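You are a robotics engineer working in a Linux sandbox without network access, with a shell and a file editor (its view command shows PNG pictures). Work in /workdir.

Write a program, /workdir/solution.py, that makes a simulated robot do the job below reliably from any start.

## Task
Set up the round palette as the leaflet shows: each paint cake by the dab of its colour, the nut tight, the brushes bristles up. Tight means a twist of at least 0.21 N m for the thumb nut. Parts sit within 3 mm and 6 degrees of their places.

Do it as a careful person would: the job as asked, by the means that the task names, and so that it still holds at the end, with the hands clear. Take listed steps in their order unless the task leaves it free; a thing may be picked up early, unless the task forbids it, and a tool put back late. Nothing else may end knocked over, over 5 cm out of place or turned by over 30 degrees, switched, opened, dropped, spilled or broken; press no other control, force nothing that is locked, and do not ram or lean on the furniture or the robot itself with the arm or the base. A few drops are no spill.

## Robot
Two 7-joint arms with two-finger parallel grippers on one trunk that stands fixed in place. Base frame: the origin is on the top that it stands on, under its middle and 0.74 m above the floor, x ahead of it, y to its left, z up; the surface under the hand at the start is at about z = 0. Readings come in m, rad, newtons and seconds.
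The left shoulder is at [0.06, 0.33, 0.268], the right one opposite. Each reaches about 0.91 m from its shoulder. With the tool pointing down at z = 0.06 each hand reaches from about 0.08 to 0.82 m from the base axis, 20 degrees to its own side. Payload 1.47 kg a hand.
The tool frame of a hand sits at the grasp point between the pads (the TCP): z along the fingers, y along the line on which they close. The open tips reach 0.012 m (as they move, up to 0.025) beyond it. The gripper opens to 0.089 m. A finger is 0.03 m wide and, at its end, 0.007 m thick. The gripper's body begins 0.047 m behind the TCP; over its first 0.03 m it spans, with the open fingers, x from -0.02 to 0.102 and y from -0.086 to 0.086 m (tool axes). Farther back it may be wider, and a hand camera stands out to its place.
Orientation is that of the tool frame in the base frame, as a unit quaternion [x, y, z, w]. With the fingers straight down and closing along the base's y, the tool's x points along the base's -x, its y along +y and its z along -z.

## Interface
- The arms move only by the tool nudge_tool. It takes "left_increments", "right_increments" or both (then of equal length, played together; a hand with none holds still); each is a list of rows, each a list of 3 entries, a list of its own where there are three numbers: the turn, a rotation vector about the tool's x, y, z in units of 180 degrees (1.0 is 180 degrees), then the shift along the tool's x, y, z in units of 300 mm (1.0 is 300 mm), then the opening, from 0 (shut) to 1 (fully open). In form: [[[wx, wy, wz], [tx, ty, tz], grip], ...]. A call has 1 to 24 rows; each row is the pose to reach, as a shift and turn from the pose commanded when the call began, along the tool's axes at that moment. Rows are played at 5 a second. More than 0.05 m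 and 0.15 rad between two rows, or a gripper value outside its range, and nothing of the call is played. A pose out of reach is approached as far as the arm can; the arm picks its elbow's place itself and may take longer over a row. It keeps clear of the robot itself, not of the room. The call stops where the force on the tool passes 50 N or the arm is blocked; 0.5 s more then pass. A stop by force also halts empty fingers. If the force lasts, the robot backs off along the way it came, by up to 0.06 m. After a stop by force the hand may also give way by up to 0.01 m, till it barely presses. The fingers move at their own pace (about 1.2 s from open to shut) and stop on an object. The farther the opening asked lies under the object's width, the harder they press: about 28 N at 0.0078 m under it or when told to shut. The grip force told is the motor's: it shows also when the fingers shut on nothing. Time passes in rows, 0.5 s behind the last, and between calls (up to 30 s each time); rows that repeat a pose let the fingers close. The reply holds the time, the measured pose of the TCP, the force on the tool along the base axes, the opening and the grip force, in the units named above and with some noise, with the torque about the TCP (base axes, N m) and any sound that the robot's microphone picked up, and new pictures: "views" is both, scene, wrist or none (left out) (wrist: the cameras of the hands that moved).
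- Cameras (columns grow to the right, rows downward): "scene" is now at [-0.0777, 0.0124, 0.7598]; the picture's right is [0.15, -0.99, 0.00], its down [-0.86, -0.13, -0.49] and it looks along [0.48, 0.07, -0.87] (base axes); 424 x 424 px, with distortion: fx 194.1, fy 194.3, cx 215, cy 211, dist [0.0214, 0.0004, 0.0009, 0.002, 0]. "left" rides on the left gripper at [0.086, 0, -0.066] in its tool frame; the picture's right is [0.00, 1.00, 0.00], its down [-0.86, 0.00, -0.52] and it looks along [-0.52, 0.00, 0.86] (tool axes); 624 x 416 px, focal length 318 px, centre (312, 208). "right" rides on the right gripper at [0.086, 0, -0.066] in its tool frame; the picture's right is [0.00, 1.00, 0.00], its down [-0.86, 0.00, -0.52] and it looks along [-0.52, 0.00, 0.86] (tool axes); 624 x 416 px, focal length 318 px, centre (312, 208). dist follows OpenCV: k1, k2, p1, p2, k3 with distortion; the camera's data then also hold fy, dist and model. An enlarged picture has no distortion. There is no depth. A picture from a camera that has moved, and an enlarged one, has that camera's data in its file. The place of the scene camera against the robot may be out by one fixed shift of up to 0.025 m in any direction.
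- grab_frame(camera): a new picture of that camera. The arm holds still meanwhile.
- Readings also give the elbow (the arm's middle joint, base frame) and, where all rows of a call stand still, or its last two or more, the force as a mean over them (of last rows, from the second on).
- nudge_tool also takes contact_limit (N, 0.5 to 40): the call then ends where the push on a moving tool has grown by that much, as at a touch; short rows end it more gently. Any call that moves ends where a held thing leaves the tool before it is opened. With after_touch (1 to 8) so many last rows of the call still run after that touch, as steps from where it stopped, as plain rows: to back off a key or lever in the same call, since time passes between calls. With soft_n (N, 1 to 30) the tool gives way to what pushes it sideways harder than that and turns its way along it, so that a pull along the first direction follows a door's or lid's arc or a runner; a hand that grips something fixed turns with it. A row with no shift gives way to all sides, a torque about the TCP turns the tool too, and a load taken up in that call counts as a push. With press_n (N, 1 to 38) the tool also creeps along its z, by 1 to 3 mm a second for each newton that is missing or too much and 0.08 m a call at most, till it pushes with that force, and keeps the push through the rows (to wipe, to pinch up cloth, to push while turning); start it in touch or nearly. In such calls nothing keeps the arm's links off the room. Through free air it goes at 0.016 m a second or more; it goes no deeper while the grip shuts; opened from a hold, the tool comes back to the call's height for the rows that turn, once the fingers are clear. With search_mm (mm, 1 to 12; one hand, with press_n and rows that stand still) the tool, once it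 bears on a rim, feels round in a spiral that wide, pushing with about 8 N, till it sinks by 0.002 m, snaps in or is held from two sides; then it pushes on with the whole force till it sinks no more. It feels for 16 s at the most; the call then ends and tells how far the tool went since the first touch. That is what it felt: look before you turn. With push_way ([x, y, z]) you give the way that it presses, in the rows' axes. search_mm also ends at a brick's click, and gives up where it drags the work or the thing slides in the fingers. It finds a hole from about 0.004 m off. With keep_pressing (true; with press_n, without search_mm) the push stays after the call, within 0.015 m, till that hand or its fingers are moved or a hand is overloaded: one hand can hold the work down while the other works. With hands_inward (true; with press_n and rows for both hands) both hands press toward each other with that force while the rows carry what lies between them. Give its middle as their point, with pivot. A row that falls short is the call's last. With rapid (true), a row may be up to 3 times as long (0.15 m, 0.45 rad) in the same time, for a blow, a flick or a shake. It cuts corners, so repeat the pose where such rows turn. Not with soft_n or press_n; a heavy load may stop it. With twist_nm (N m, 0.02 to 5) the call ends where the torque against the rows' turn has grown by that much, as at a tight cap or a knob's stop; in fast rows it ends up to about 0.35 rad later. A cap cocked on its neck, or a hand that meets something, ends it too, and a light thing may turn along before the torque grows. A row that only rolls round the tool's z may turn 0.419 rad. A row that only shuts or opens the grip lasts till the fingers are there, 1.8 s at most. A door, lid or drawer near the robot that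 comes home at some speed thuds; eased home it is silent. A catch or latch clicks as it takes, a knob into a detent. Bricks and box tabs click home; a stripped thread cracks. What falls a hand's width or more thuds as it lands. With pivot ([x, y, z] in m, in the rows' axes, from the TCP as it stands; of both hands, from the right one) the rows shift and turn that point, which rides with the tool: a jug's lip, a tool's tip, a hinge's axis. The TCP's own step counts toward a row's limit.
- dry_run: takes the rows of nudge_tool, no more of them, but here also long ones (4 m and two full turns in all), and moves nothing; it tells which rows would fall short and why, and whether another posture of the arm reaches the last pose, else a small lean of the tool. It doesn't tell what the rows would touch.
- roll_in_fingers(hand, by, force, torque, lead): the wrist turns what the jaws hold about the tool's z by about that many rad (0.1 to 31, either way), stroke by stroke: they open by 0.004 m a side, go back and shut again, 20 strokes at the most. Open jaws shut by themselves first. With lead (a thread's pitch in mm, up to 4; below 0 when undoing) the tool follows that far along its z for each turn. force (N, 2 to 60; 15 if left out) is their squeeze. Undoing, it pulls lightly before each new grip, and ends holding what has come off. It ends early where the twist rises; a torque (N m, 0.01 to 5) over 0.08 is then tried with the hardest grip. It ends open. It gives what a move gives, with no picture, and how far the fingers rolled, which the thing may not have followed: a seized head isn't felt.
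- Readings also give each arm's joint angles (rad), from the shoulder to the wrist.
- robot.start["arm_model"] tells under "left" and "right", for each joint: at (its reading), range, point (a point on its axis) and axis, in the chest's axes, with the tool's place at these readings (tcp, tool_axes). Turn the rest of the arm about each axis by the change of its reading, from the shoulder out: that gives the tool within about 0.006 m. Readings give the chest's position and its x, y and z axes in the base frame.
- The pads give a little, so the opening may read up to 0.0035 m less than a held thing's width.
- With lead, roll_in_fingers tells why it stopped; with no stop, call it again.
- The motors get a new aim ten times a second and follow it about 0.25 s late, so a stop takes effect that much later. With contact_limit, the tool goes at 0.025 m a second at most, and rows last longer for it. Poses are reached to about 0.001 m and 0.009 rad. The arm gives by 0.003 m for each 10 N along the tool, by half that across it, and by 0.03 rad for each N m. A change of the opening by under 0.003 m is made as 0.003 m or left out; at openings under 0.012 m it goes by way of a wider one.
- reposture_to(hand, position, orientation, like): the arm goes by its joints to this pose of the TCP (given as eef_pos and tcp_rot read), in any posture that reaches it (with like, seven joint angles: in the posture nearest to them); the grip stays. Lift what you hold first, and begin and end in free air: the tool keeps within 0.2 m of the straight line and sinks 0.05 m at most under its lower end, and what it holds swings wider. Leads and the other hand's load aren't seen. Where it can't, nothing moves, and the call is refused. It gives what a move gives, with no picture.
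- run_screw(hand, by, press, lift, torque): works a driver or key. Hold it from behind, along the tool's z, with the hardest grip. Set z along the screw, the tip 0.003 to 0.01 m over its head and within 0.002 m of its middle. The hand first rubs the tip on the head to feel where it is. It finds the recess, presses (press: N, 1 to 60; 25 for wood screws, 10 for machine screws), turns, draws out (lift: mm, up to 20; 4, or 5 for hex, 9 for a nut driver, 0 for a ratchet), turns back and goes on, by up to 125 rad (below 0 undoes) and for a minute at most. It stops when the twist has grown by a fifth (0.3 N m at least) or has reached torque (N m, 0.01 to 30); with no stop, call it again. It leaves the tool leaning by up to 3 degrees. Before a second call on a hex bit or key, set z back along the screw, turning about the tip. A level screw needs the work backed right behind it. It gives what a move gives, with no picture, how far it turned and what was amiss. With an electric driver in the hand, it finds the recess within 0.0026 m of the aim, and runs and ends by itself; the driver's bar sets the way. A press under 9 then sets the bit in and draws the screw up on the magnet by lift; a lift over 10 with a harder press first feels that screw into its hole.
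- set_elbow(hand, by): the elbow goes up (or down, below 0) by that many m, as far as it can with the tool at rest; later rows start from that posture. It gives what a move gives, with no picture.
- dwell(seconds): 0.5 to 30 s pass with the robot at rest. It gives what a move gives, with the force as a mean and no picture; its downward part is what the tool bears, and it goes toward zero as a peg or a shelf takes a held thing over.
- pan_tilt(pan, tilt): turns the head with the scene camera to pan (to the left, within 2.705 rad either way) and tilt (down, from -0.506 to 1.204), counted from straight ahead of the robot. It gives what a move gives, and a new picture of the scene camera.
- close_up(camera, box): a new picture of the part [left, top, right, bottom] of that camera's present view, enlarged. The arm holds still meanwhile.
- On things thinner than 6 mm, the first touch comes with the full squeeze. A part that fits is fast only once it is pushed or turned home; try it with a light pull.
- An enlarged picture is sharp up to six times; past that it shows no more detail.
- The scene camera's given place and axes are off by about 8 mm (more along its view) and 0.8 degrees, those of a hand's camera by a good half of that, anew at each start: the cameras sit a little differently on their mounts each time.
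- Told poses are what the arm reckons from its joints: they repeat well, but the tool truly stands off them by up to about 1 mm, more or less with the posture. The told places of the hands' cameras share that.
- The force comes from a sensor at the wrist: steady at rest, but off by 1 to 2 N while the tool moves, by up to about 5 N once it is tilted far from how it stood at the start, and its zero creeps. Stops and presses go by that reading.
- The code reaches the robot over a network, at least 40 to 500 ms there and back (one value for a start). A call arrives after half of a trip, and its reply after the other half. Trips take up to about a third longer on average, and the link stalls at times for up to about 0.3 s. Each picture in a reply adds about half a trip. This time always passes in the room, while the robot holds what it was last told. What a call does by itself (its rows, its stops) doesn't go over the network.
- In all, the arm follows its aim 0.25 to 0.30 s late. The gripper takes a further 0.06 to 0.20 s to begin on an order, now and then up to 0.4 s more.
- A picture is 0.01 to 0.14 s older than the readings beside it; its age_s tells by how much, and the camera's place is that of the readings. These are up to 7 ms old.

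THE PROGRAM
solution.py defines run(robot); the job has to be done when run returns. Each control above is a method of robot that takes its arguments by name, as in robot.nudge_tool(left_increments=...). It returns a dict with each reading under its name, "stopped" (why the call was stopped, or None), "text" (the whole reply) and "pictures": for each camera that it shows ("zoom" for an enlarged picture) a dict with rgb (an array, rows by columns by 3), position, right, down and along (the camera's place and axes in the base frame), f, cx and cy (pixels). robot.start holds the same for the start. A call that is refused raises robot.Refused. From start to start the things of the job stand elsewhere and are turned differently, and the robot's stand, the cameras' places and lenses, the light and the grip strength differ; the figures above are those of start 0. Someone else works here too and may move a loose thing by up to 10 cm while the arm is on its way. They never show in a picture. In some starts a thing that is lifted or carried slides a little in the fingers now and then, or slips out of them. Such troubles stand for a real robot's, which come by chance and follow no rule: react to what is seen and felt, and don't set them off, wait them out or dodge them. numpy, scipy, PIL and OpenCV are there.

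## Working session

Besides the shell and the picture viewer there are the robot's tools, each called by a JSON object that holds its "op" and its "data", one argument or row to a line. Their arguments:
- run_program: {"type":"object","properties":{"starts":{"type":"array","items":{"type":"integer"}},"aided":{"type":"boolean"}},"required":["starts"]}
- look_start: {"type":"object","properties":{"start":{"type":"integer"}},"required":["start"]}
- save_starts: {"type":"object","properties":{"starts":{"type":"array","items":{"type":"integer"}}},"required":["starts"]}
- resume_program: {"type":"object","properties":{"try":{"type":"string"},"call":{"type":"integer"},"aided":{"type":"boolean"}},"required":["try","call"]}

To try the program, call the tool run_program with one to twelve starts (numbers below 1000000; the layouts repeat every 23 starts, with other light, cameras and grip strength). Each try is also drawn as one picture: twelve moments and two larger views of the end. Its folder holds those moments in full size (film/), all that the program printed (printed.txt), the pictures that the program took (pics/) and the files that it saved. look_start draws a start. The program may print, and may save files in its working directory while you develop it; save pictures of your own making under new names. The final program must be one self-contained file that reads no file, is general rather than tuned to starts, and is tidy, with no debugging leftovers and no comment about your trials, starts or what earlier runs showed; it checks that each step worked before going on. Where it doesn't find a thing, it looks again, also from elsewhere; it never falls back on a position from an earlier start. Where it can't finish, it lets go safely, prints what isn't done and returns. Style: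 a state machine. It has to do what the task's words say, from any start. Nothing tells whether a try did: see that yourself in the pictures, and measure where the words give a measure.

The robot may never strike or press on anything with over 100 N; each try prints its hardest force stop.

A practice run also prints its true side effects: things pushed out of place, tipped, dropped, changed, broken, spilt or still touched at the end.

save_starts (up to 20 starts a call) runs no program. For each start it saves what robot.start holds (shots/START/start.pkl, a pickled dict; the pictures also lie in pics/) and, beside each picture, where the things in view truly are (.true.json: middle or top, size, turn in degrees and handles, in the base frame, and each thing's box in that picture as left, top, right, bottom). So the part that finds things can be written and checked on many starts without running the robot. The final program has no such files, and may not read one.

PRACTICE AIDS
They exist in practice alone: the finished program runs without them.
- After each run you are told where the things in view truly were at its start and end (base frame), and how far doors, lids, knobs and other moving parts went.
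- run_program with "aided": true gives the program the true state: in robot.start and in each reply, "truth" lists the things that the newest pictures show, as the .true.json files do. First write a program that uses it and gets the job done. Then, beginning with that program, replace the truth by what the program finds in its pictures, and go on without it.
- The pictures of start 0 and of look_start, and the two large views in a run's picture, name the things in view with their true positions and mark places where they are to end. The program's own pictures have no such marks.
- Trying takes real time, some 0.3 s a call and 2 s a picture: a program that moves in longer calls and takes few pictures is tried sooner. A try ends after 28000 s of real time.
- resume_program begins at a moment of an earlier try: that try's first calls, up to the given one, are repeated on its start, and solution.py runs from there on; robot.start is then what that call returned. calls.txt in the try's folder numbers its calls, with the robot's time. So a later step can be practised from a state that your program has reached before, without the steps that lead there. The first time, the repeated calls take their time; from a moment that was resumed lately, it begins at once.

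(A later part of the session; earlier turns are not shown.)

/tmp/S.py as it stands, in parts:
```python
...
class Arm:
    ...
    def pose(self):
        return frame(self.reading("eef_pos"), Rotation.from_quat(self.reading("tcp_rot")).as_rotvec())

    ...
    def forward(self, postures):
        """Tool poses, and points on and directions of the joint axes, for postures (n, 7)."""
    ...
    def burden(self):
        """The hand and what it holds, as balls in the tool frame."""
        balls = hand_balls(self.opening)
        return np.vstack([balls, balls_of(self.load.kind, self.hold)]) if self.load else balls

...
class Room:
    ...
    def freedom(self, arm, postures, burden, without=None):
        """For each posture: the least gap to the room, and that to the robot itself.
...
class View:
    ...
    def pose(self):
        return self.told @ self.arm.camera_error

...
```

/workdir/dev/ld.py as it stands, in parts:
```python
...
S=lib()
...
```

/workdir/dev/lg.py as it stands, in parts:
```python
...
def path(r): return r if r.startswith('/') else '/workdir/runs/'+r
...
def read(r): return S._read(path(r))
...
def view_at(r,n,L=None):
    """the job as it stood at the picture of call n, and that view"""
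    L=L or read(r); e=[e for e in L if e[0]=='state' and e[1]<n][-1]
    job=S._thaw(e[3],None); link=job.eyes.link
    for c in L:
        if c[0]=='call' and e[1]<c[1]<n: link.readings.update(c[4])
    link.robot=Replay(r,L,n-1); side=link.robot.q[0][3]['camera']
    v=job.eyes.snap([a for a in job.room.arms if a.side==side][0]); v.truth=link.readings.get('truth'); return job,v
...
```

{"op": "run_program", "data": {
  "starts": [0,1,2,3,6,7,8,9,10],
  "aided": true
}}

```text
start 0: the program ran to its end; ended at 617 s after 405 calls; force stops 0; side effects: none; picture: runs/019_start0/film.png
truly, at the start (base frame, m): palette dish middle [0.388, 0.033, 0.05], turned -98.0 degrees; yellow paint cake middle [0.39, 0.241, 0.01], turned 20.0 degrees; orange paint cake middle [0.125, 0.108, 0.01], turned -143.0 degrees; red paint cake middle [0.234, -0.248, 0.01], turned 59.0 degrees; pink paint cake middle [0.324, -0.257, 0.01], turned -90.0 degrees; purple paint cake middle [0.489, -0.209, 0.01], turned -101.0 degrees; blue paint cake middle [0.288, -0.182, 0.01], turned -101.0 degrees; teal paint cake middle [0.375, 0.304, 0.01], turned 174.0 degrees; green paint cake middle [0.189, -0.081, 0.01], turned -164.0 degrees; beige paint cake middle [0.201, 0.273, 0.01], turned -155.0 degrees; brown paint cake middle [0.283, 0.315, 0.01], turned -99.0 degrees; grey paint cake middle [0.36, -0.165, 0.01], turned -113.0 degrees; black paint cake middle [0.196, 0.174, 0.01], turned -94.0 degrees; brush plate middle [0.571, 0.357, 0.007], turned -165.0 degrees; brush plate middle [0.489, 0.334, 0.007], turned -82.0 degrees; spacer sleeve middle [0.418, -0.185, 0.025], turned 86.0 degrees
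truly, at the end (base frame, m): palette dish middle [0.388, 0.033, 0.05], turned -98.0 degrees; yellow paint cake middle [0.482, 0.02, 0.022], turned 12.0 degrees; orange paint cake middle [0.463, -0.025, 0.022], turned 72.0 degrees; red paint cake middle [0.424, -0.055, 0.022], turned -152.0 degrees; pink paint cake middle [0.375, -0.061, 0.022], turned 162.0 degrees; purple paint cake middle [0.329, -0.042, 0.022], turned 91.0 degrees; blue paint cake middle [0.299, -0.002, 0.022], turned 131.0 degrees; teal paint cake middle [0.293, 0.046, 0.022], turned 134.0 degrees; green paint cake middle [0.312, 0.092, 0.022], turned 28.0 degrees; beige paint cake middle [0.352, 0.122, 0.022], turned 113.0 degrees; brown paint cake middle [0.401, 0.128, 0.022], turned -127.0 degrees; grey paint cake middle [0.446, 0.109, 0.022], turned 36.0 degrees; black paint cake middle [0.475, 0.069, 0.022], turned 157.0 degrees; brush plate middle [0.387, 0.033, 0.019], turned -8.0 degrees; brush plate middle [0.388, 0.033, 0.084], turned -98.0 degrees; class brush middle [0.262, 0.435, 0.018], turned -113.0 degrees
align: the dish is not where it was
approach: the thumb nut is not where it was
grasp: the thumb nut is not where it was
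verify: the thumb nut does not sit in its place
search: the thumb nut is not to be found
DEV STOP
calls 405 sim 616 real 787 cpu 54

start 1: the program ran to its end; ended at 694 s after 448 calls; force stops 0; side effects: none; picture: runs/019_start1/film.png
truly, at the start (base frame, m): palette dish middle [0.32, 0.084, 0.05], turned -82.0 degrees; yellow paint cake middle [0.396, 0.284, 0.01], turned -80.0 degrees; orange paint cake middle [0.109, 0.161, 0.01], turned -78.0 degrees; red paint cake middle [0.227, -0.204, 0.01], turned -59.0 degrees; pink paint cake middle [0.296, -0.209, 0.01], turned -108.0 degrees; purple paint cake middle [0.362, -0.218, 0.01], turned -45.0 degrees; blue paint cake middle [0.317, -0.139, 0.01], turned -65.0 degrees; teal paint cake middle [0.363, 0.363, 0.01], turned -104.0 degrees; green paint cake middle [0.083, -0.154, 0.01], turned 169.0 degrees; beige paint cake middle [0.164, 0.363, 0.01], turned 57.0 degrees; brown paint cake middle [0.177, 0.288, 0.01], turned 70.0 degrees; grey paint cake middle [0.395, -0.133, 0.01], turned -57.0 degrees; black paint cake middle [0.306, 0.299, 0.01], turned -94.0 degrees; brush plate middle [0.519, 0.087, 0.007], turned 91.0 degrees; brush plate middle [0.485, 0.336, 0.007], turned -22.0 degrees; spacer sleeve middle [0.233, -0.143, 0.025], turned 143.0 degrees
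truly, at the end (base frame, m): palette dish middle [0.32, 0.084, 0.05], turned -82.0 degrees; yellow paint cake middle [0.415, 0.098, 0.022], turned 168.0 degrees; orange paint cake middle [0.408, 0.049, 0.022], turned -105.0 degrees; red paint cake middle [0.38, 0.01, 0.022], turned 93.0 degrees; pink paint cake middle [0.335, -0.01, 0.022], turned 62.0 degrees; purple paint cake middle [0.286, -0.004, 0.022], turned -18.0 degrees; blue paint cake middle [0.246, 0.025, 0.022], turned -17.0 degrees; teal paint cake middle [0.226, 0.07, 0.022], turned 165.0 degrees; green paint cake middle [0.231, 0.12, 0.022], turned 160.0 degrees; beige paint cake middle [0.261, 0.159, 0.022], turned 65.0 degrees; brown paint cake middle [0.306, 0.179, 0.022], turned 100.0 degrees; grey paint cake middle [0.356, 0.173, 0.022], turned -51.0 degrees; black paint cake middle [0.395, 0.143, 0.022], turned 33.0 degrees; brush plate middle [0.32, 0.085, 0.019], turned -172.0 degrees; brush plate middle [0.32, 0.085, 0.083], turned -82.0 degrees; class brush middle [0.335, 0.482, 0.018], turned -78.0 degrees
verify: the thumb nut does not sit in its place
search: the thumb nut is not to be found
search: the thumb nut is not to be found
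search: the thumb nut is not to be found
DEV STOP
calls 448 sim 694 real 825 cpu 65

start 2: the program ran to its end; ended at 989 s after 485 calls; force stops 0; side effects: none; picture: runs/019_start2/film.png
truly, at the start (base frame, m): palette dish middle [0.35, 0.08, 0.05], turned -90.0 degrees; yellow paint cake middle [0.379, 0.273, 0.01], turned -160.0 degrees; orange paint cake middle [0.138, 0.101, 0.01], turned 179.0 degrees; red paint cake middle [0.083, -0.14, 0.01], turned -20.0 degrees; pink paint cake middle [0.32, -0.206, 0.01], turned 149.0 degrees; purple paint cake middle [0.468, -0.115, 0.01], turned 98.0 degrees; blue paint cake middle [0.252, -0.108, 0.01], turned 164.0 degrees; teal paint cake middle [0.459, 0.357, 0.01], turned -109.0 degrees; green paint cake middle [0.171, -0.124, 0.01], turned 85.0 degrees; beige paint cake middle [0.198, 0.259, 0.01], turned -154.0 degrees; brown paint cake middle [0.35, 0.36, 0.01], turned -142.0 degrees; grey paint cake middle [0.317, -0.132, 0.01], turned -64.0 degrees; black paint cake middle [0.278, 0.285, 0.01], turned 167.0 degrees; brush plate middle [0.453, 0.273, 0.007], turned 16.0 degrees; brush plate middle [0.611, 0.432, 0.007], turned 152.0 degrees; spacer sleeve middle [0.097, 0.013, 0.025], turned -177.0 degrees
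truly, at the end (base frame, m): palette dish middle [0.363, 0.033, 0.05], turned -90.0 degrees; yellow paint cake middle [0.458, 0.033, 0.022], turned 0.0 degrees; orange paint cake middle [0.446, -0.015, 0.022], turned 58.0 degrees; red paint cake middle [0.412, -0.049, 0.022], turned 174.0 degrees; pink paint cake middle [0.364, -0.062, 0.022], turned -150.0 degrees; purple paint cake middle [0.317, -0.05, 0.022], turned -46.0 degrees; blue paint cake middle [0.281, -0.015, 0.022], turned -14.0 degrees; teal paint cake middle [0.268, 0.032, 0.022], turned -75.0 degrees; green paint cake middle [0.28, 0.08, 0.022], turned -76.0 degrees; beige paint cake middle [0.315, 0.115, 0.022], turned -93.0 degrees; brown paint cake middle [0.362, 0.128, 0.022], turned 144.0 degrees; grey paint cake middle [0.41, 0.116, 0.022], turned 19.0 degrees; black paint cake middle [0.445, 0.081, 0.022], turned 126.0 degrees; brush plate middle [0.363, 0.033, 0.019], turned 0.0 degrees; brush plate middle [0.363, 0.033, 0.083], turned -180.0 degrees; spacer sleeve middle [0.363, 0.032, 0.051], turned 144.0 degrees
survey: the views of the dish do not agree
approach: no hand can take the brush to its place
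approach: no hand can take the brush to its place
approach: no hand can take the brush to its place
approach: no hand can take the brush to its place
approach: no hand can take the brush to its place
DEV STOP
calls 485 sim 989 real 1197 cpu 57

start 3: the program ran to its end; ended at 898 s after 484 calls; force stops 1, the hardest at 73 N; side effects: pa brush0 is still touched; picture: runs/019_start3/film.png
truly, at the start (base frame, m): palette dish middle [0.344, 0.176, 0.05], turned -89.0 degrees; yellow paint cake middle [0.453, 0.354, 0.01], turned -73.0 degrees; orange paint cake middle [0.162, 0.358, 0.01], turned -113.0 degrees; red paint cake middle [0.135, -0.155, 0.01], turned 81.0 degrees; pink paint cake middle [0.145, 0.024, 0.01], turned -45.0 degrees; purple paint cake middle [0.375, -0.087, 0.01], turned -107.0 degrees; blue paint cake middle [0.309, -0.006, 0.01], turned -78.0 degrees; teal paint cake middle [0.382, 0.353, 0.01], turned 180.0 degrees; green paint cake middle [0.191, -0.068, 0.01], turned 19.0 degrees; beige paint cake middle [0.092, 0.424, 0.01], turned -137.0 degrees; brown paint cake middle [0.268, 0.434, 0.01], turned -86.0 degrees; grey paint cake middle [0.369, -0.002, 0.01], turned -101.0 degrees; black paint cake middle [0.262, 0.371, 0.01], turned -116.0 degrees; brush plate middle [0.359, 0.428, 0.007], turned -135.0 degrees; brush plate middle [0.497, 0.505, 0.007], turned 139.0 degrees; spacer sleeve middle [0.457, -0.076, 0.025], turned -62.0 degrees
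truly, at the end (base frame, m): palette dish middle [0.348, 0.172, 0.05], turned -91.0 degrees; yellow paint cake middle [0.443, 0.17, 0.022], turned -105.0 degrees; orange paint cake middle [0.429, 0.123, 0.022], turned -119.0 degrees; red paint cake middle [0.393, 0.089, 0.022], turned -137.0 degrees; pink paint cake middle [0.346, 0.077, 0.022], turned 135.0 degrees; purple paint cake middle [0.299, 0.091, 0.022], turned 9.0 degrees; blue paint cake middle [0.265, 0.125, 0.022], turned 156.0 degrees; teal paint cake middle [0.253, 0.173, 0.022], turned 173.0 degrees; green paint cake middle [0.266, 0.22, 0.022], turned 59.0 degrees; beige paint cake middle [0.301, 0.255, 0.022], turned 166.0 degrees; brown paint cake middle [0.349, 0.266, 0.022], turned -121.0 degrees; grey paint cake middle [0.396, 0.253, 0.022], turned 134.0 degrees; black paint cake middle [0.431, 0.218, 0.022], turned -150.0 degrees; brush plate middle [0.348, 0.171, 0.083], turned 179.0 degrees; brush plate middle [0.348, 0.172, 0.019], turned 89.0 degrees; spacer sleeve middle [0.348, 0.171, 0.051], turned -65.0 degrees
insert: the brush stopped 78.2 mm over its seat
carry: the left arm was stopped on its way: stopped (left hand): the force on the tool passed its limit at 73 N (the readings are from after the stop); the commanded pose is now the measured one
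align: the right arm cannot get to where it is wanted
align: the right arm cannot get to where it is wanted
align: the right arm cannot get to where it is wanted
DEV STOP
calls 484 sim 898 real 1223 cpu 60

start 6: the program ran to its end; ended at 456 s after 253 calls; force stops 0; side effects: none; picture: runs/019_start6/film.png
truly, at the start (base frame, m): palette dish middle [0.35, 0.08, 0.05], turned -90.0 degrees; yellow paint cake middle [0.404, 0.286, 0.01], turned -92.0 degrees; orange paint cake middle [0.25, 0.261, 0.01], turned -132.0 degrees; red paint cake middle [0.149, -0.167, 0.01], turned 20.0 degrees; pink paint cake middle [0.231, -0.209, 0.01], turned -77.0 degrees; purple paint cake middle [0.358, -0.186, 0.01], turned -97.0 degrees; blue paint cake middle [0.363, -0.094, 0.01], turned -90.0 degrees; teal paint cake middle [0.396, 0.352, 0.01], turned -28.0 degrees; green paint cake middle [0.194, -0.1, 0.01], turned 170.0 degrees; beige paint cake middle [0.082, 0.216, 0.01], turned -106.0 degrees; brown paint cake middle [0.311, 0.376, 0.01], turned 46.0 degrees; grey paint cake middle [0.455, -0.12, 0.01], turned 84.0 degrees; black paint cake middle [0.316, 0.281, 0.01], turned -87.0 degrees; brush plate middle [0.495, 0.295, 0.007], turned 33.0 degrees; brush plate middle [0.562, 0.395, 0.007], turned 30.0 degrees; spacer sleeve middle [0.517, -0.119, 0.025], turned 96.0 degrees
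truly, at the end (base frame, m): palette dish middle [0.35, 0.08, 0.05], turned -90.0 degrees; yellow paint cake middle [0.445, 0.08, 0.022], turned -112.0 degrees; orange paint cake middle [0.433, 0.032, 0.022], turned -52.0 degrees; red paint cake middle [0.397, -0.002, 0.022], turned 140.0 degrees; pink paint cake middle [0.35, -0.015, 0.022], turned 80.0 degrees; teal paint cake middle [0.396, 0.352, 0.01], turned -28.0 degrees; green paint cake middle [0.196, -0.102, 0.019], turned -156.0 degrees; beige paint cake middle [0.082, 0.216, 0.01], turned -106.0 degrees; brown paint cake middle [0.311, 0.376, 0.01], turned 46.0 degrees; black paint cake middle [0.316, 0.281, 0.01], turned -87.0 degrees; class brush middle [0.263, 0.478, 0.018], turned -94.0 degrees; class brush middle [0.26, 0.434, 0.018], turned -94.0 degrees; class brush middle [0.422, -0.276, 0.018], turned -88.0 degrees; class brush middle [0.424, -0.321, 0.018], turned -88.0 degrees; brush rest middle [0.42, -0.299, 0.01], turned -88.0 degrees; shut pencil case middle [0.365, -0.475, 0.017], turned -98.0 degrees
grasp: the fingers have not got the pink paint cake
approach: the pink paint cake is not where it was
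grasp: the right hand was stopped: stopped in row 5 (right hand): the held thing left the tool; the commanded pose is now the measured one
grasp: the left hand was stopped: stopped in row 6 (left hand): the held thing left the tool; the commanded pose is now the measured one
approach: the green paint cake is not where it was
approach: the green paint cake is not where it was
approach: the green paint cake is not where it was
DEV STOP
calls 253 sim 456 real 577 cpu 73

start 7: the program ran to its end; ended at 847 s after 468 calls; force stops 0; side effects: none; picture: runs/019_start7/film.png
truly, at the start (base frame, m): palette dish middle [0.343, 0.067, 0.05], turned -91.0 degrees; yellow paint cake middle [0.364, 0.281, 0.01], turned -83.0 degrees; orange paint cake middle [0.152, 0.204, 0.01], turned 140.0 degrees; red paint cake middle [0.218, -0.192, 0.01], turned -80.0 degrees; pink paint cake middle [0.442, -0.215, 0.01], turned -89.0 degrees; purple paint cake middle [0.362, -0.21, 0.01], turned 174.0 degrees; blue paint cake middle [0.239, -0.113, 0.01], turned -68.0 degrees; teal paint cake middle [0.439, 0.319, 0.01], turned -80.0 degrees; green paint cake middle [0.113, -0.018, 0.01], turned 84.0 degrees; beige paint cake middle [0.205, 0.405, 0.01], turned 158.0 degrees; brown paint cake middle [0.224, 0.246, 0.01], turned 75.0 degrees; grey paint cake middle [0.421, -0.122, 0.01], turned -78.0 degrees; black paint cake middle [0.282, 0.342, 0.01], turned -113.0 degrees; brush plate middle [0.57, 0.346, 0.007], turned -99.0 degrees; brush plate middle [0.52, 0.477, 0.007], turned -4.0 degrees; spacer sleeve middle [0.514, -0.018, 0.025], turned 100.0 degrees
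truly, at the end (base frame, m): palette dish middle [0.344, 0.066, 0.05], turned -91.0 degrees; yellow paint cake middle [0.439, 0.065, 0.022], turned -164.0 degrees; orange paint cake middle [0.425, 0.017, 0.022], turned -141.0 degrees; red paint cake middle [0.39, -0.017, 0.022], turned 54.0 degrees; pink paint cake middle [0.343, -0.029, 0.022], turned 150.0 degrees; purple paint cake middle [0.295, -0.015, 0.022], turned -146.0 degrees; blue paint cake middle [0.26, 0.02, 0.022], turned -130.0 degrees; teal paint cake middle [0.248, 0.068, 0.022], turned -41.0 degrees; green paint cake middle [0.262, 0.115, 0.022], turned 25.0 degrees; beige paint cake middle [0.298, 0.149, 0.022], turned 175.0 degrees; brown paint cake middle [0.345, 0.161, 0.022], turned 154.0 degrees; grey paint cake middle [0.392, 0.148, 0.022], turned -101.0 degrees; black paint cake middle [0.426, 0.113, 0.022], turned -172.0 degrees; brush plate middle [0.344, 0.066, 0.083], turned 89.0 degrees; brush plate middle [0.344, 0.066, 0.019], turned 179.0 degrees; spacer sleeve middle [0.344, 0.066, 0.051], turned 117.0 degrees
carry: the right arm cannot get to where it is wanted
the palette is set up
calls 468 sim 847 real 1192 cpu 54

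start 8: the program ran to its end; ended at 648 s after 460 calls; force stops 0; side effects: none; picture: runs/019_start8/film.png
truly, at the start (base frame, m): palette dish middle [0.386, 0.079, 0.05], turned -90.0 degrees; yellow paint cake middle [0.368, 0.287, 0.01], turned -89.0 degrees; orange paint cake middle [0.09, 0.089, 0.01], turned 103.0 degrees; red paint cake middle [0.161, -0.189, 0.01], turned 52.0 degrees; pink paint cake middle [0.258, -0.201, 0.01], turned 73.0 degrees; purple paint cake middle [0.45, -0.144, 0.01], turned -65.0 degrees; blue paint cake middle [0.264, -0.127, 0.01], turned -88.0 degrees; teal paint cake middle [0.393, 0.365, 0.01], turned -88.0 degrees; green paint cake middle [0.196, -0.089, 0.01], turned -35.0 degrees; beige paint cake middle [0.195, 0.28, 0.01], turned 167.0 degrees; brown paint cake middle [0.247, 0.357, 0.01], turned -29.0 degrees; grey paint cake middle [0.365, -0.133, 0.01], turned -75.0 degrees; black paint cake middle [0.3, 0.272, 0.01], turned -93.0 degrees; brush plate middle [0.458, 0.284, 0.007], turned -71.0 degrees; brush plate middle [0.615, 0.343, 0.007], turned -4.0 degrees; spacer sleeve middle [0.481, -0.23, 0.025], turned -56.0 degrees
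truly, at the end (base frame, m): palette dish middle [0.386, 0.079, 0.05], turned -90.0 degrees; yellow paint cake middle [0.481, 0.078, 0.022], turned -50.0 degrees; orange paint cake middle [0.468, 0.031, 0.022], turned 131.0 degrees; red paint cake middle [0.433, -0.003, 0.022], turned 12.0 degrees; pink paint cake middle [0.385, -0.016, 0.022], turned 13.0 degrees; purple paint cake middle [0.338, -0.003, 0.022], turned 39.0 degrees; blue paint cake middle [0.303, 0.032, 0.022], turned -128.0 degrees; teal paint cake middle [0.29, 0.08, 0.022], turned -128.0 degrees; green paint cake middle [0.304, 0.127, 0.022], turned 164.0 degrees; beige paint cake middle [0.338, 0.162, 0.022], turned -162.0 degrees; brown paint cake middle [0.386, 0.174, 0.022], turned -48.0 degrees; grey paint cake middle [0.434, 0.161, 0.022], turned -72.0 degrees; black paint cake middle [0.469, 0.126, 0.022], turned 26.0 degrees; brush plate middle [0.385, 0.079, 0.083], turned -90.0 degrees; brush plate middle [0.385, 0.079, 0.019], turned 89.0 degrees; class brush middle [0.326, 0.49, 0.018], turned -109.0 degrees
insert: the spacer sleeve stopped 31.8 mm over its seat
verify: the thumb nut does not sit in its place
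search: the thumb nut is not to be found
search: the thumb nut is not to be found
search: the thumb nut is not to be found
DEV STOP
calls 460 sim 648 real 846 cpu 66

start 9: the program ran to its end; ended at 859 s after 488 calls; force stops 0; side effects: none; picture: runs/019_start9/film.png
truly, at the start (base frame, m): palette dish middle [0.35, 0.18, 0.05], turned -90.0 degrees; yellow paint cake middle [0.381, 0.383, 0.01], turned -80.0 degrees; red paint cake middle [0.165, -0.065, 0.01], turned 29.0 degrees; pink paint cake middle [0.287, -0.075, 0.01], turned -100.0 degrees; purple paint cake middle [0.431, -0.092, 0.01], turned -151.0 degrees; blue paint cake middle [0.305, -0.008, 0.01], turned -89.0 degrees; teal paint cake middle [0.387, 0.45, 0.01], turned -82.0 degrees; green paint cake middle [0.211, 0.001, 0.01], turned -106.0 degrees; grey paint cake middle [0.417, -0.001, 0.01], turned -101.0 degrees; brush plate middle [0.463, 0.369, 0.007], turned -169.0 degrees; brush plate middle [0.56, 0.441, 0.007], turned -4.0 degrees; spacer sleeve middle [0.104, 0.121, 0.025], turned -47.0 degrees; class brush middle [0.432, 0.562, 0.018], turned -106.0 degrees; class brush middle [0.419, 0.519, 0.018], turned -106.0 degrees; class brush middle [0.328, -0.189, 0.018], turned -118.0 degrees; class brush middle [0.307, -0.228, 0.018], turned -118.0 degrees
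truly, at the end (base frame, m): palette dish middle [0.35, 0.18, 0.05], turned -90.0 degrees; yellow paint cake middle [0.445, 0.18, 0.022], turned 63.0 degrees; orange paint cake middle [0.432, 0.133, 0.022], turned -110.0 degrees; red paint cake middle [0.398, 0.098, 0.022], turned 130.0 degrees; pink paint cake middle [0.35, 0.085, 0.022], turned 178.0 degrees; purple paint cake middle [0.303, 0.097, 0.022], turned 130.0 degrees; blue paint cake middle [0.267, 0.133, 0.022], turned -89.0 degrees; teal paint cake middle [0.255, 0.18, 0.022], turned 56.0 degrees; green paint cake middle [0.268, 0.228, 0.022], turned -61.0 degrees; beige paint cake middle [0.303, 0.263, 0.022], turned 110.0 degrees; brown paint cake middle [0.35, 0.275, 0.022], turned -51.0 degrees; grey paint cake middle [0.398, 0.263, 0.022], turned 159.0 degrees; black paint cake middle [0.433, 0.228, 0.022], turned -137.0 degrees; brush plate middle [0.35, 0.18, 0.019], turned 0.0 degrees; brush plate middle [0.35, 0.18, 0.083], turned 180.0 degrees; spacer sleeve middle [0.35, 0.18, 0.051], turned 11.0 degrees
grasp: the fingers have not got the yellow paint cake
approach: the yellow paint cake is not where it was
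grasp: the left hand was stopped: stopped in row 6 (left hand): the held thing left the tool; the commanded pose is now the measured one
the palette is set up
calls 488 sim 859 real 1131 cpu 59

start 10: the program ran to its end; ended at 1027 s after 550 calls; force stops 0; side effects: none; picture: runs/019_start10/film.png
truly, at the start (base frame, m): palette dish middle [0.224, -0.01, 0.05], turned -90.0 degrees; yellow paint cake middle [0.402, 0.092, 0.01], turned -92.0 degrees; orange paint cake middle [0.153, 0.166, 0.01], turned -99.0 degrees; red paint cake middle [-0.012, -0.23, 0.01], turned 175.0 degrees; pink paint cake middle [0.234, -0.288, 0.01], turned 103.0 degrees; purple paint cake middle [0.311, -0.299, 0.01], turned -65.0 degrees; blue paint cake middle [0.228, -0.212, 0.01], turned -91.0 degrees; teal paint cake middle [0.403, 0.169, 0.01], turned 28.0 degrees; green paint cake middle [0.028, -0.167, 0.01], turned -54.0 degrees; beige paint cake middle [0.153, 0.247, 0.01], turned -99.0 degrees; brown paint cake middle [0.305, 0.234, 0.01], turned -103.0 degrees; grey paint cake middle [0.333, -0.196, 0.01], turned 36.0 degrees; black paint cake middle [0.245, 0.171, 0.01], turned -85.0 degrees; brush plate middle [0.442, 0.25, 0.007], turned -90.0 degrees; brush plate middle [-0.023, 0.209, 0.007], turned 90.0 degrees; spacer sleeve middle [0.43, -0.268, 0.025], turned 111.0 degrees
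truly, at the end (base frame, m): palette dish middle [0.224, -0.01, 0.05], turned -90.0 degrees; yellow paint cake middle [0.319, -0.01, 0.022], turned 88.0 degrees; orange paint cake middle [0.306, -0.058, 0.022], turned -100.0 degrees; red paint cake middle [0.271, -0.092, 0.022], turned 41.0 degrees; pink paint cake middle [0.223, -0.105, 0.022], turned 163.0 degrees; purple paint cake middle [0.176, -0.092, 0.022], turned -10.0 degrees; blue paint cake middle [0.141, -0.057, 0.022], turned -136.0 degrees; teal paint cake middle [0.128, -0.01, 0.022], turned -172.0 degrees; green paint cake middle [0.141, 0.038, 0.022], turned -35.0 degrees; beige paint cake middle [0.176, 0.073, 0.022], turned -37.0 degrees; brown paint cake middle [0.224, 0.085, 0.022], turned -64.0 degrees; grey paint cake middle [0.271, 0.073, 0.022], turned 34.0 degrees; black paint cake middle [0.306, 0.038, 0.022], turned 131.0 degrees; brush plate middle [0.224, -0.01, 0.019], turned -180.0 degrees; brush plate middle [0.223, -0.01, 0.083], turned 90.0 degrees; class brush middle [0.242, -0.028, 0.093], turned 60.0 degrees
approach: the left arm cannot get to where it is wanted
approach: the thumb nut is not where it was
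insert: the brush stopped 67.3 mm over its seat
verify: the brush does not sit in its place
search: the brush is not to be found
search: the brush is not to be found
DEV STOP
calls 550 sim 1027 real 1260 cpu 82
```

View /workdir/runs/019_start9/film.png

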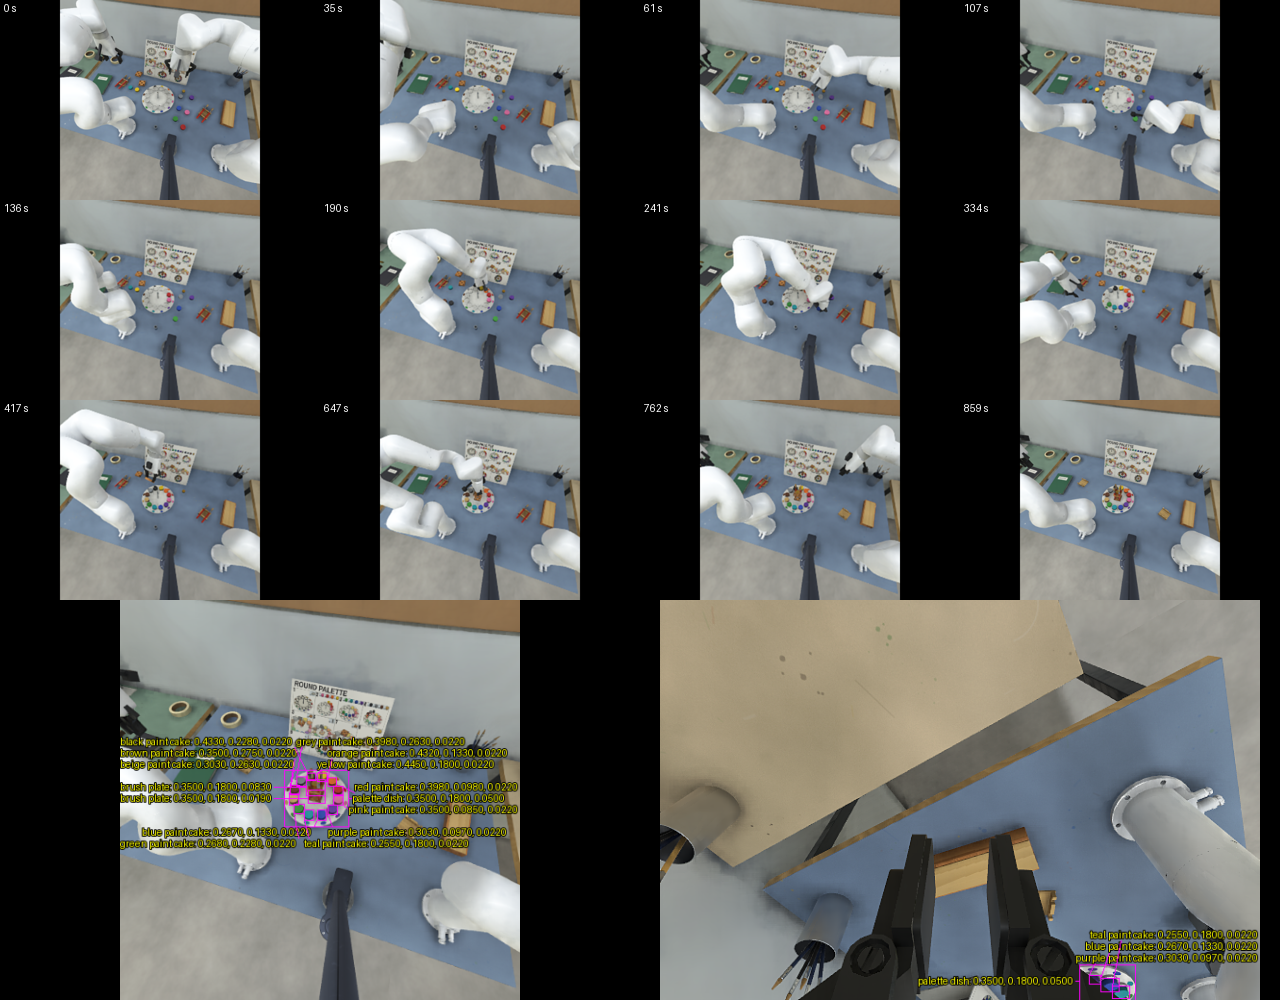

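```bash
cd /workdir; ls runs/019_start9 runs/019_start9/film; python3 dev/lg.py 019_start3 400 | cut -c1-220
```

```text
runs/019_start9:
calls.txt
film
film.png
log.pkl
pics
printed.txt
solution.py

runs/019_start9/film:
00_0s.png
01_35s.png
02_61s.png
03_107s.png
04_136s.png
05_190s.png
06_241s.png
07_334s.png
08_417s.png
09_647s.png
10_762s.png
11_859s.png
400 repos r   [231.8, -659.8, 370.1] F [-1.3, -0.3, -0.6] w 0.0204 0.0 
401 nudge l 1r g25.2  [229.8, 660.2, 370.0] F [0.1, 0.9, -0.2] w 0.0256 0.0 
402 repos l   [291.6, 526.5, 140.3] F [0.0, 1.3, 0.5] w 0.0256 0.1 
403 pic left
404 nudge l 2r g25.2  [291.9, 527.0, 87.4] F [0.0, 1.3, 0.6] w 0.0256 0.1 
-- GRASP brush t=765
405 pic left
406 nudge l 2r g25.2 {'contact_limit': 5} [291.4, 526.8, 37.7] F [-0.2, 1.2, 0.5] w 0.0256 0.0 
407 nudge l 1r g1.2  [291.3, 526.8, 37.6] F [-0.2, 1.5, 0.5] w 0.012 27.9 
408 nudge l 6r g1.2  [291.8, 526.4, 140.6] F [-0.1, 1.4, 0.1] w 0.012 28.4 
-- CARRY brush t=771
409 repos l   [315.0, 267.4, 199.0] F [0.4, 0.8, -0.6] w 0.012 27.9 
410 pic left
411 repos l   [434.0, 176.0, 251.8] F [-0.2, 1.3, -0.1] w 0.012 28.4 
412 repos l   [380.4, 143.9, 249.9] F [-0.4, 2.1, 1.1] w 0.012 28.5 
-- ALIGN brush t=778
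413 repos r   [370.5, -324.4, 399.0] F [-1.3, -0.7, -0.8] w 0.0204 0.0 
414 repos r   [244.9, 68.7, 323.6] F [-0.6, -0.2, -1.3] w 0.0204 0.0 
415 pic right
416 repos r   [369.7, -325.9, 397.7] F [-1.3, -0.4, -1.0] w 0.0204 0.1 
417 repos r   [231.2, -659.6, 370.0] F [-0.8, -0.1, -0.7] w 0.0204 0.0 
418 pic left
419 nudge l 1r g1.2  [379.1, 144.0, 232.6] F [-0.2, 1.8, 1.2] w 0.012 27.9 
-- INSERT brush t=789
420 nudge l 1r g1.2 {'contact_limit': 8} [379.3, 143.8, 225.3] F [-0.4, 2.0, 1.2] w 0.012 27.8 
421 nudge l 9r g1.2 {'contact_limit': 8} [380.1, 143.9, 141.6] F [-0.4, 2.1, 1.7] w 0.012 27.7 stopped in row 9 : the force on the tool changed by as much as was ask
-- RELEASE brush t=795
422 nudge l 1r g20.2  [380.1, 143.8, 141.5] F [-0.4, 2.0, 1.6] w 0.0204 0.1 
423 nudge l 6r g20.2  [379.3, 144.4, 250.6] F [-0.3, 1.9, 1.3] w 0.0204 0.0 
-- VERIFY brush t=798
424 repos l   [407.4, 156.5, 268.0] F [-0.1, 1.8, 1.0] w 0.0204 0.1 
425 repos l   [443.8, 174.3, 199.1] F [0.0, 1.3, 0.5] w 0.0204 0.1 
426 pic left
-- CHOOSE brush t=800
-- APPROACH brush t=800
427 repos l   [232.2, 659.3, 370.1] F [0.0, 0.8, -0.2] w 0.0204 0.0 
428 nudge r 1r g25.2  [230.2, -659.9, 369.6] F [-0.8, 0.0, -0.6] w 0.0256 0.2 
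429 repos r   [378.1, -445.5, 483.6] F [-0.8, -0.2, -0.3] w 0.0256 0.0 
430 repos r   [501.9, -166.2, 140.6] F [-1.4, -0.1, -0.4] w 0.0256 0.1 
431 pic right
432 nudge r 2r g25.2  [502.7, -167.3, 88.5] F [-0.7, 0.1, 0.1] w 0.0256 0.0 
-- GRASP brush t=813
433 pic right
434 nudge r 2r g25.2 {'contact_limit': 5} [503.3, -168.2, 37.9] F [-1.0, 0.0, -0.3] w 0.0256 0.1 
435 nudge r 1r g1.2  [503.2, -168.1, 37.7] F [-1.1, 0.0, 0.0] w 0.012 27.7 
436 nudge r 6r g1.2  [503.5, -168.2, 140.4] F [-0.9, -0.1, -0.6] w 0.012 27.5 
-- CARRY brush t=819
437 repos r   [354.1, 105.2, 224.0] F [-1.0, -1.2, -1.8] w 0.012 27.2 
438 repos r   [247.9, 174.6, 198.7] F [-0.8, -1.3, -1.8] w 0.012 27.9 
439 pic right
440 repos r   [309.7, 186.0, 249.9] F [0.0, -1.8, -2.0] w 0.012 27.7 
-- ALIGN brush t=826
441 repos l   [280.1, 335.7, 324.0] F [0.3, 0.5, -0.4] w 0.0204 0.0 
442 pic left
443 repos l   [229.3, 660.5, 369.2] F [0.0, 0.7, -0.5] w 0.0204 0.1 
444 pic right
445 nudge r 1r g1.2  [311.0, 184.6, 232.1] F [-0.4, -2.0, -1.5] w 0.012 27.8 
-- INSERT brush t=832
446 nudge r 1r g1.2 {'contact_limit': 8} [309.8, 184.3, 225.8] F [-0.4, -1.6, -1.6] w 0.012 28.0 
447 nudge r 9r g1.2 {'contact_limit': 8} [308.9, 185.5, 142.9] F [-0.9, -0.9, -0.8] w 0.012 28.0 stopped in row 9 : the force on the tool changed by as much as was ask
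-- RELEASE brush t=838
448 nudge r 1r g20.2  [310.0, 185.1, 143.1] F [-0.5, -1.5, -1.1] w 0.0204 0.1 
449 nudge r 6r g20.2  [311.0, 184.1, 250.4] F [-0.3, -2.0, -1.2] w 0.0204 0.0 
-- VERIFY brush t=841
450 repos r   [354.7, 88.2, 238.3] F [-0.8, -0.7, -1.0] w 0.0204 0.0 
451 repos r   [376.3, 81.7, 198.8] F [-0.6, 1.0, -0.3] w 0.0204 0.1 
452 pic right
-- CHOOSE brush t=846
-- APPROACH brush t=846
453 repos r   [492.0, -102.1, 256.6] F [-0.1, 0.5, 0.1] w 0.0204 0.0 
454 repos r   [228.7, -660.1, 370.5] F [-1.2, 0.3, -0.9] w 0.0204 0.0 
455 nudge l 1r g25.2  [230.5, 660.4, 370.0] F [0.0, 0.7, -0.1] w 0.0256 0.1 
456 repos l   [286.3, 573.8, 143.3] F [0.0, 1.0, 0.4] w 0.0256 0.0 
457 pic left
458 nudge l 2r g25.2  [285.6, 571.3, 90.6] F [-0.2, 0.8, 0.3] w 0.0256 0.1 
-- GRASP brush t=855
459 pic left
460 nudge l 2r g25.2 {'contact_limit': 5} [285.4, 571.7, 40.5] F [-0.1, 0.9, 0.5] w 0.0256 0.1 
461 nudge l 1r g1.2  [285.4, 571.7, 40.5] F [0.0, 0.8, 0.3] w 0.012 27.5 
462 nudge l 6r g1.2  [285.7, 571.3, 143.2] F [-0.2, 0.9, 0.0] w 0.012 28.3 
-- CARRY brush t=862
463 repos l   [315.0, 267.2, 198.9] F [0.4, 0.5, -0.4] w 0.012 27.8 
464 pic left
465 repos l   [245.7, 235.0, 214.4] F [-0.5, 1.6, 1.0] w 0.012 27.9 stopped : the force on the tool passed its limit at 73 N (the readings
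-- RECOVER brush t=868
466 nudge l 2r g1.2  [246.4, 235.2, 246.2] F [-0.3, 1.7, 1.0] w 0.012 27.8 
-- CARRY brush t=869
467 repos l   [299.3, 224.2, 407.1] F [-0.1, 1.3, 0.5] w 0.012 27.4 
468 repos l   [443.3, 175.2, 199.2] F [-0.1, 1.0, 0.4] w 0.012 28.3 
469 pic left
470 repos l   [280.0, 203.8, 402.3] F [-0.4, 1.4, 0.9] w 0.012 28.2 
471 repos l   [332.7, 129.5, 249.5] F [-0.3, 1.9, 1.4] w 0.012 28.2 
-- ALIGN brush t=878
-- RECOVER brush t=878
472 nudge l 2r g1.2  [332.4, 129.7, 270.2] F [-0.2, 1.9, 1.6] w 0.012 27.8 
-- CARRY brush t=879
473 repos l   [281.4, 203.4, 512.3] F [-0.4, 1.5, 0.7] w 0.012 28.0 
474 repos l   [445.1, 171.3, 199.5] F [-0.1, 1.1, 0.2] w 0.012 27.6 
475 pic left
476 repos l   [281.1, 203.1, 402.0] F [-0.1, 1.5, 0.7] w 0.012 28.2 
477 repos l   [332.3, 130.4, 250.5] F [-0.4, 1.8, 1.3] w 0.012 28.2 
-- ALIGN brush t=887
-- RECOVER brush t=887
478 nudge l 2r g1.2  [332.1, 130.2, 270.2] F [-0.2, 1.8, 1.3] w 0.012 27.8 
-- CARRY brush t=889
479 repos l   [332.1, 130.5, 321.1] F [-0.3, 1.9, 1.5] w 0.012 27.8 
480 repos l   [280.9, 203.6, 411.9] F [-0.4, 1.6, 0.9] w 0.012 27.6 
481 repos l   [445.8, 171.7, 198.8] F [-0.1, 1.2, 0.3] w 0.012 27.5 
482 pic left
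483 repos l   [280.9, 202.6, 402.7] F [-0.3, 1.6, 0.7] w 0.012 27.9 
484 repos l   [333.2, 129.3, 249.4] F [-0.4, 1.8, 1.4] w 0.012 28.1 
-- ALIGN brush t=898
-- RECOVER brush t=898
```

```bash
cd /workdir; cat > /tmp/a.py <<'E'
import sys; sys.path[:0]=['/workdir/dev']
from lg import *
r='019_start3'; L=read(r)
for e in L:
    if e[0] in('call','refused') and e[1] in(463,465,466): 
        print(e[1],e[3]); print({k:v for k,v in e[4].items() if k.startswith('left') or k in('stopped','time_s','sound')}); print(e[4]['text'][-600:] if e[1]==465 else '')
job,v=view_at(r,464,L); arm=v.arm
q0=arm.joints; e=[e for e in L if e[0]=='call' and e[1]==465][0]; q1=np.array(e[3]['like']); qs=np.array(e[4]['left_joint angles'])
print(q0,q1,qs,(qs-q0)/(q1-q0))
way=np.linspace(q0,q1,12)
tools=arm.forward(way)[0]; b=arm.burden()
g,og=job.room.freedom(arm,way,b)
for t,a,c in zip(tools,g,og): print(t[:3,3],(t@arm.hold)[:3,3],(t@arm.hold)[:3,2],round(a,3),round(c,3))
print('stop',job.room.freedom(arm,qs[None],b), arm.forward(qs[None])[0][0]@arm.hold)
print([ (str(p),p.pose[:3,3],p.merit,p.seat is not None) for p in job.room.parts if p.kind is S.BRUSH])
E
python3 /tmp/a.py
```

```text
463 {'hand': 'left', 'position': [0.31577481848440203, 0.26767194939637035, 0.19903977139869036], 'orientation': [0.5729696001567348, 0.7886249986353271, -0.13113862935366383, 0.1804968385177533], 'like': [-0.012470189754526833, -0.8831136057162174, -0.0819098754346353, 2.88999235043499, 0.43019914918258473, 1.0591588167011432, 1.6175780022561586]}
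{'stopped': None, 'time_s': 863.9, 'left_eef_pos': [0.315, 0.2672, 0.1989], 'left_tcp_rot': [0.572, 0.789, -0.131, 0.18], 'left_wrist_force': [0.4, 0.5, -0.4], 'left_wrist_torque': [-0.07, 0.08, -0.03], 'left_width': 0.012, 'left_gripper_force': 27.8, 'left_joint angles': [-0.017, -0.887, -0.075, 2.892, 0.435, 1.061, 1.618], 'left_elbow': [-0.1339, 0.331, 0.4942]}

465 {'hand': 'left', 'position': [0.25286412603009445, 0.19054966164779963, 0.2492105231104328], 'orientation': [0.6342444226704529, -0.5234497170867982, -0.44178507938894157, -0.358553133611298], 'like': [0.9100014906506976, 0.11932133764378064, 0.11707221862662176, 2.112284832706828, -0.376195201185584, 2.073812971678202, -0.30904144034574504]}
{'stopped': 'stopped (left hand): the force on the tool passed its limit at 73 N (the readings are from after the stop); the commanded pose is now the measured one', 'time_s': 868.0, 'left_eef_pos': [0.2457, 0.235, 0.2144], 'left_tcp_rot': [0.879, -0.183, -0.428, -0.098], 'left_wrist_force': [-0.5, 1.6, 1.0], 'left_wrist_torque': [-0.19, -0.16, 0.14], 'left_width': 0.012, 'left_gripper_force': 27.9, 'left_joint angles': [0.52, -0.066, -0.068, 2.26, 0.016, 1.855, 0.042], 'left_elbow': [0.0912, 0.317, 0.5641]}
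96]
right_tcp_rot: [0.001, 1.0, 0.0, 0.0]
right_wrist_force: [-1.3, -0.3, -1.4]
right_wrist_torque: [0.02, -0.18, 0.0]
right_width: 0.0204
right_gripper_force: 0.1
right_joint angles: [-0.284, -0.459, -0.611, 1.979, -0.257, 1.546, 2.304]
right_elbow: [-0.0359, -0.3329, 0.55]
chest position: [0.0, 0.0, 0.2681]
chest axes: [[1.0, -0.0002, 0.0], [0.0002, 1.0, 0.0], [0.0, 0.0, 1.0]]
head pan, tilt: [0.316, 1.155]
stops so far: 1, the hardest at 73 N
stopped (left hand): the force on the tool passed its limit at 73 N (the readings are from after the stop); the commanded pose is now the measured one
466 {'left_increments': [[[0.0, 6.820410527857681e-18, -5.516860016787517e-19], [-0.04154337441067228, -0.0008240248566336132, -0.03232342374119059], 0.013513513513513509], [[0.0, 6.820410527857681e-18, -5.516860016787517e-19], [-0.08308674882134465, -0.0016480497132672265, -0.06464684748238118], 0.013513513513513509]]}
{'stopped': None, 'time_s': 869.0, 'left_eef_pos': [0.2464, 0.2352, 0.2462], 'left_tcp_rot': [0.881, -0.182, -0.426, -0.098], 'left_wrist_force': [-0.3, 1.7, 1.0], 'left_wrist_torque': [-0.21, -0.14, 0.17], 'left_width': 0.012, 'left_gripper_force': 27.8, 'left_joint angles': [0.517, -0.105, -0.065, 2.206, 0.014, 1.944, 0.047], 'left_elbow': [0.0801, 0.3221, 0.5652], "left joints allow a turn about the tool's z of": [3.142, -2.967]}

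[-0.017 -0.887 -0.075  2.892  0.435  1.061  1.618] [ 0.91    0.1193  0.1171  2.1123 -0.3762  2.0738 -0.309 ] [ 0.52  -0.066 -0.068  2.26   0.016  1.855  0.042] [0.5793 0.8158 0.0364 0.8106 0.5165 0.784  0.8178]
[0.3152 0.2671 0.199 ] [0.31   0.2831 0.1477] [ 0.2116 -0.6483  0.7314] 0.041 0.085
[0.2994 0.2517 0.1944] [0.2984 0.2725 0.1447] [ 0.0108 -0.7382  0.6745] 0.034 0.1
[0.2834 0.241  0.1914] [0.2875 0.2643 0.1428] [-0.2015 -0.7458  0.635 ] 0.041 0.108
[0.2686 0.2346 0.1902] [0.2774 0.258  0.1423] [-0.3947 -0.6777  0.6204] 0.041 0.117
[0.2562 0.2315 0.1912] [0.2686 0.2531 0.1433] [-0.5426 -0.551   0.634 ] 0.04 0.113
[0.247  0.2304 0.1945] [0.2612 0.2493 0.1459] [-0.6269 -0.3904  0.6742] 0.045 0.112
[0.2413 0.23   0.1999] [0.2553 0.2461 0.1503] [-0.6399 -0.2239  0.7351] 0.031 0.118
[0.2393 0.2286 0.2073] [0.2512 0.2427 0.1565] [-0.5844 -0.0781  0.8077] 0.019 0.116
[0.2405 0.2251 0.2164] [0.2487 0.2386 0.1648] [-0.4724  0.0254  0.881 ] 0.016 0.122
[0.244  0.218  0.2267] [0.2477 0.2328 0.1749] [-0.3221  0.073   0.9439] 0.033 0.128
[0.2486 0.2067 0.2378] [0.2478 0.2246 0.1869] [-0.1547  0.0601  0.9861] 0.045 0.137
[0.2529 0.1905 0.2492] [0.248  0.2132 0.2004] [ 0.0096 -0.0088  0.9999] 0.045 0.143
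stop (array([-0.0037]), array([0.1243])) [[ 0.8738  0.4048 -0.2695  0.2393]
 [-0.3918  0.9143  0.1029  0.2388]
 [ 0.288   0.0157  0.9575  0.1618]
 [ 0.      0.      0.      1.    ]]
[('brush', array([0.3654, 0.1933, 0.093 ]), np.float64(0.8839258727184655), True), ('brush', array([0.3659, 0.1572, 0.093 ]), np.float64(0.8430183628749786), True), ('brush', array([0.3278, 0.1911, 0.093 ]), np.float64(0.8557192542761731), True), ('brush', array([0.2376, 0.565 , 0.018 ]), np.float64(0.8783724220414645), False)]
```

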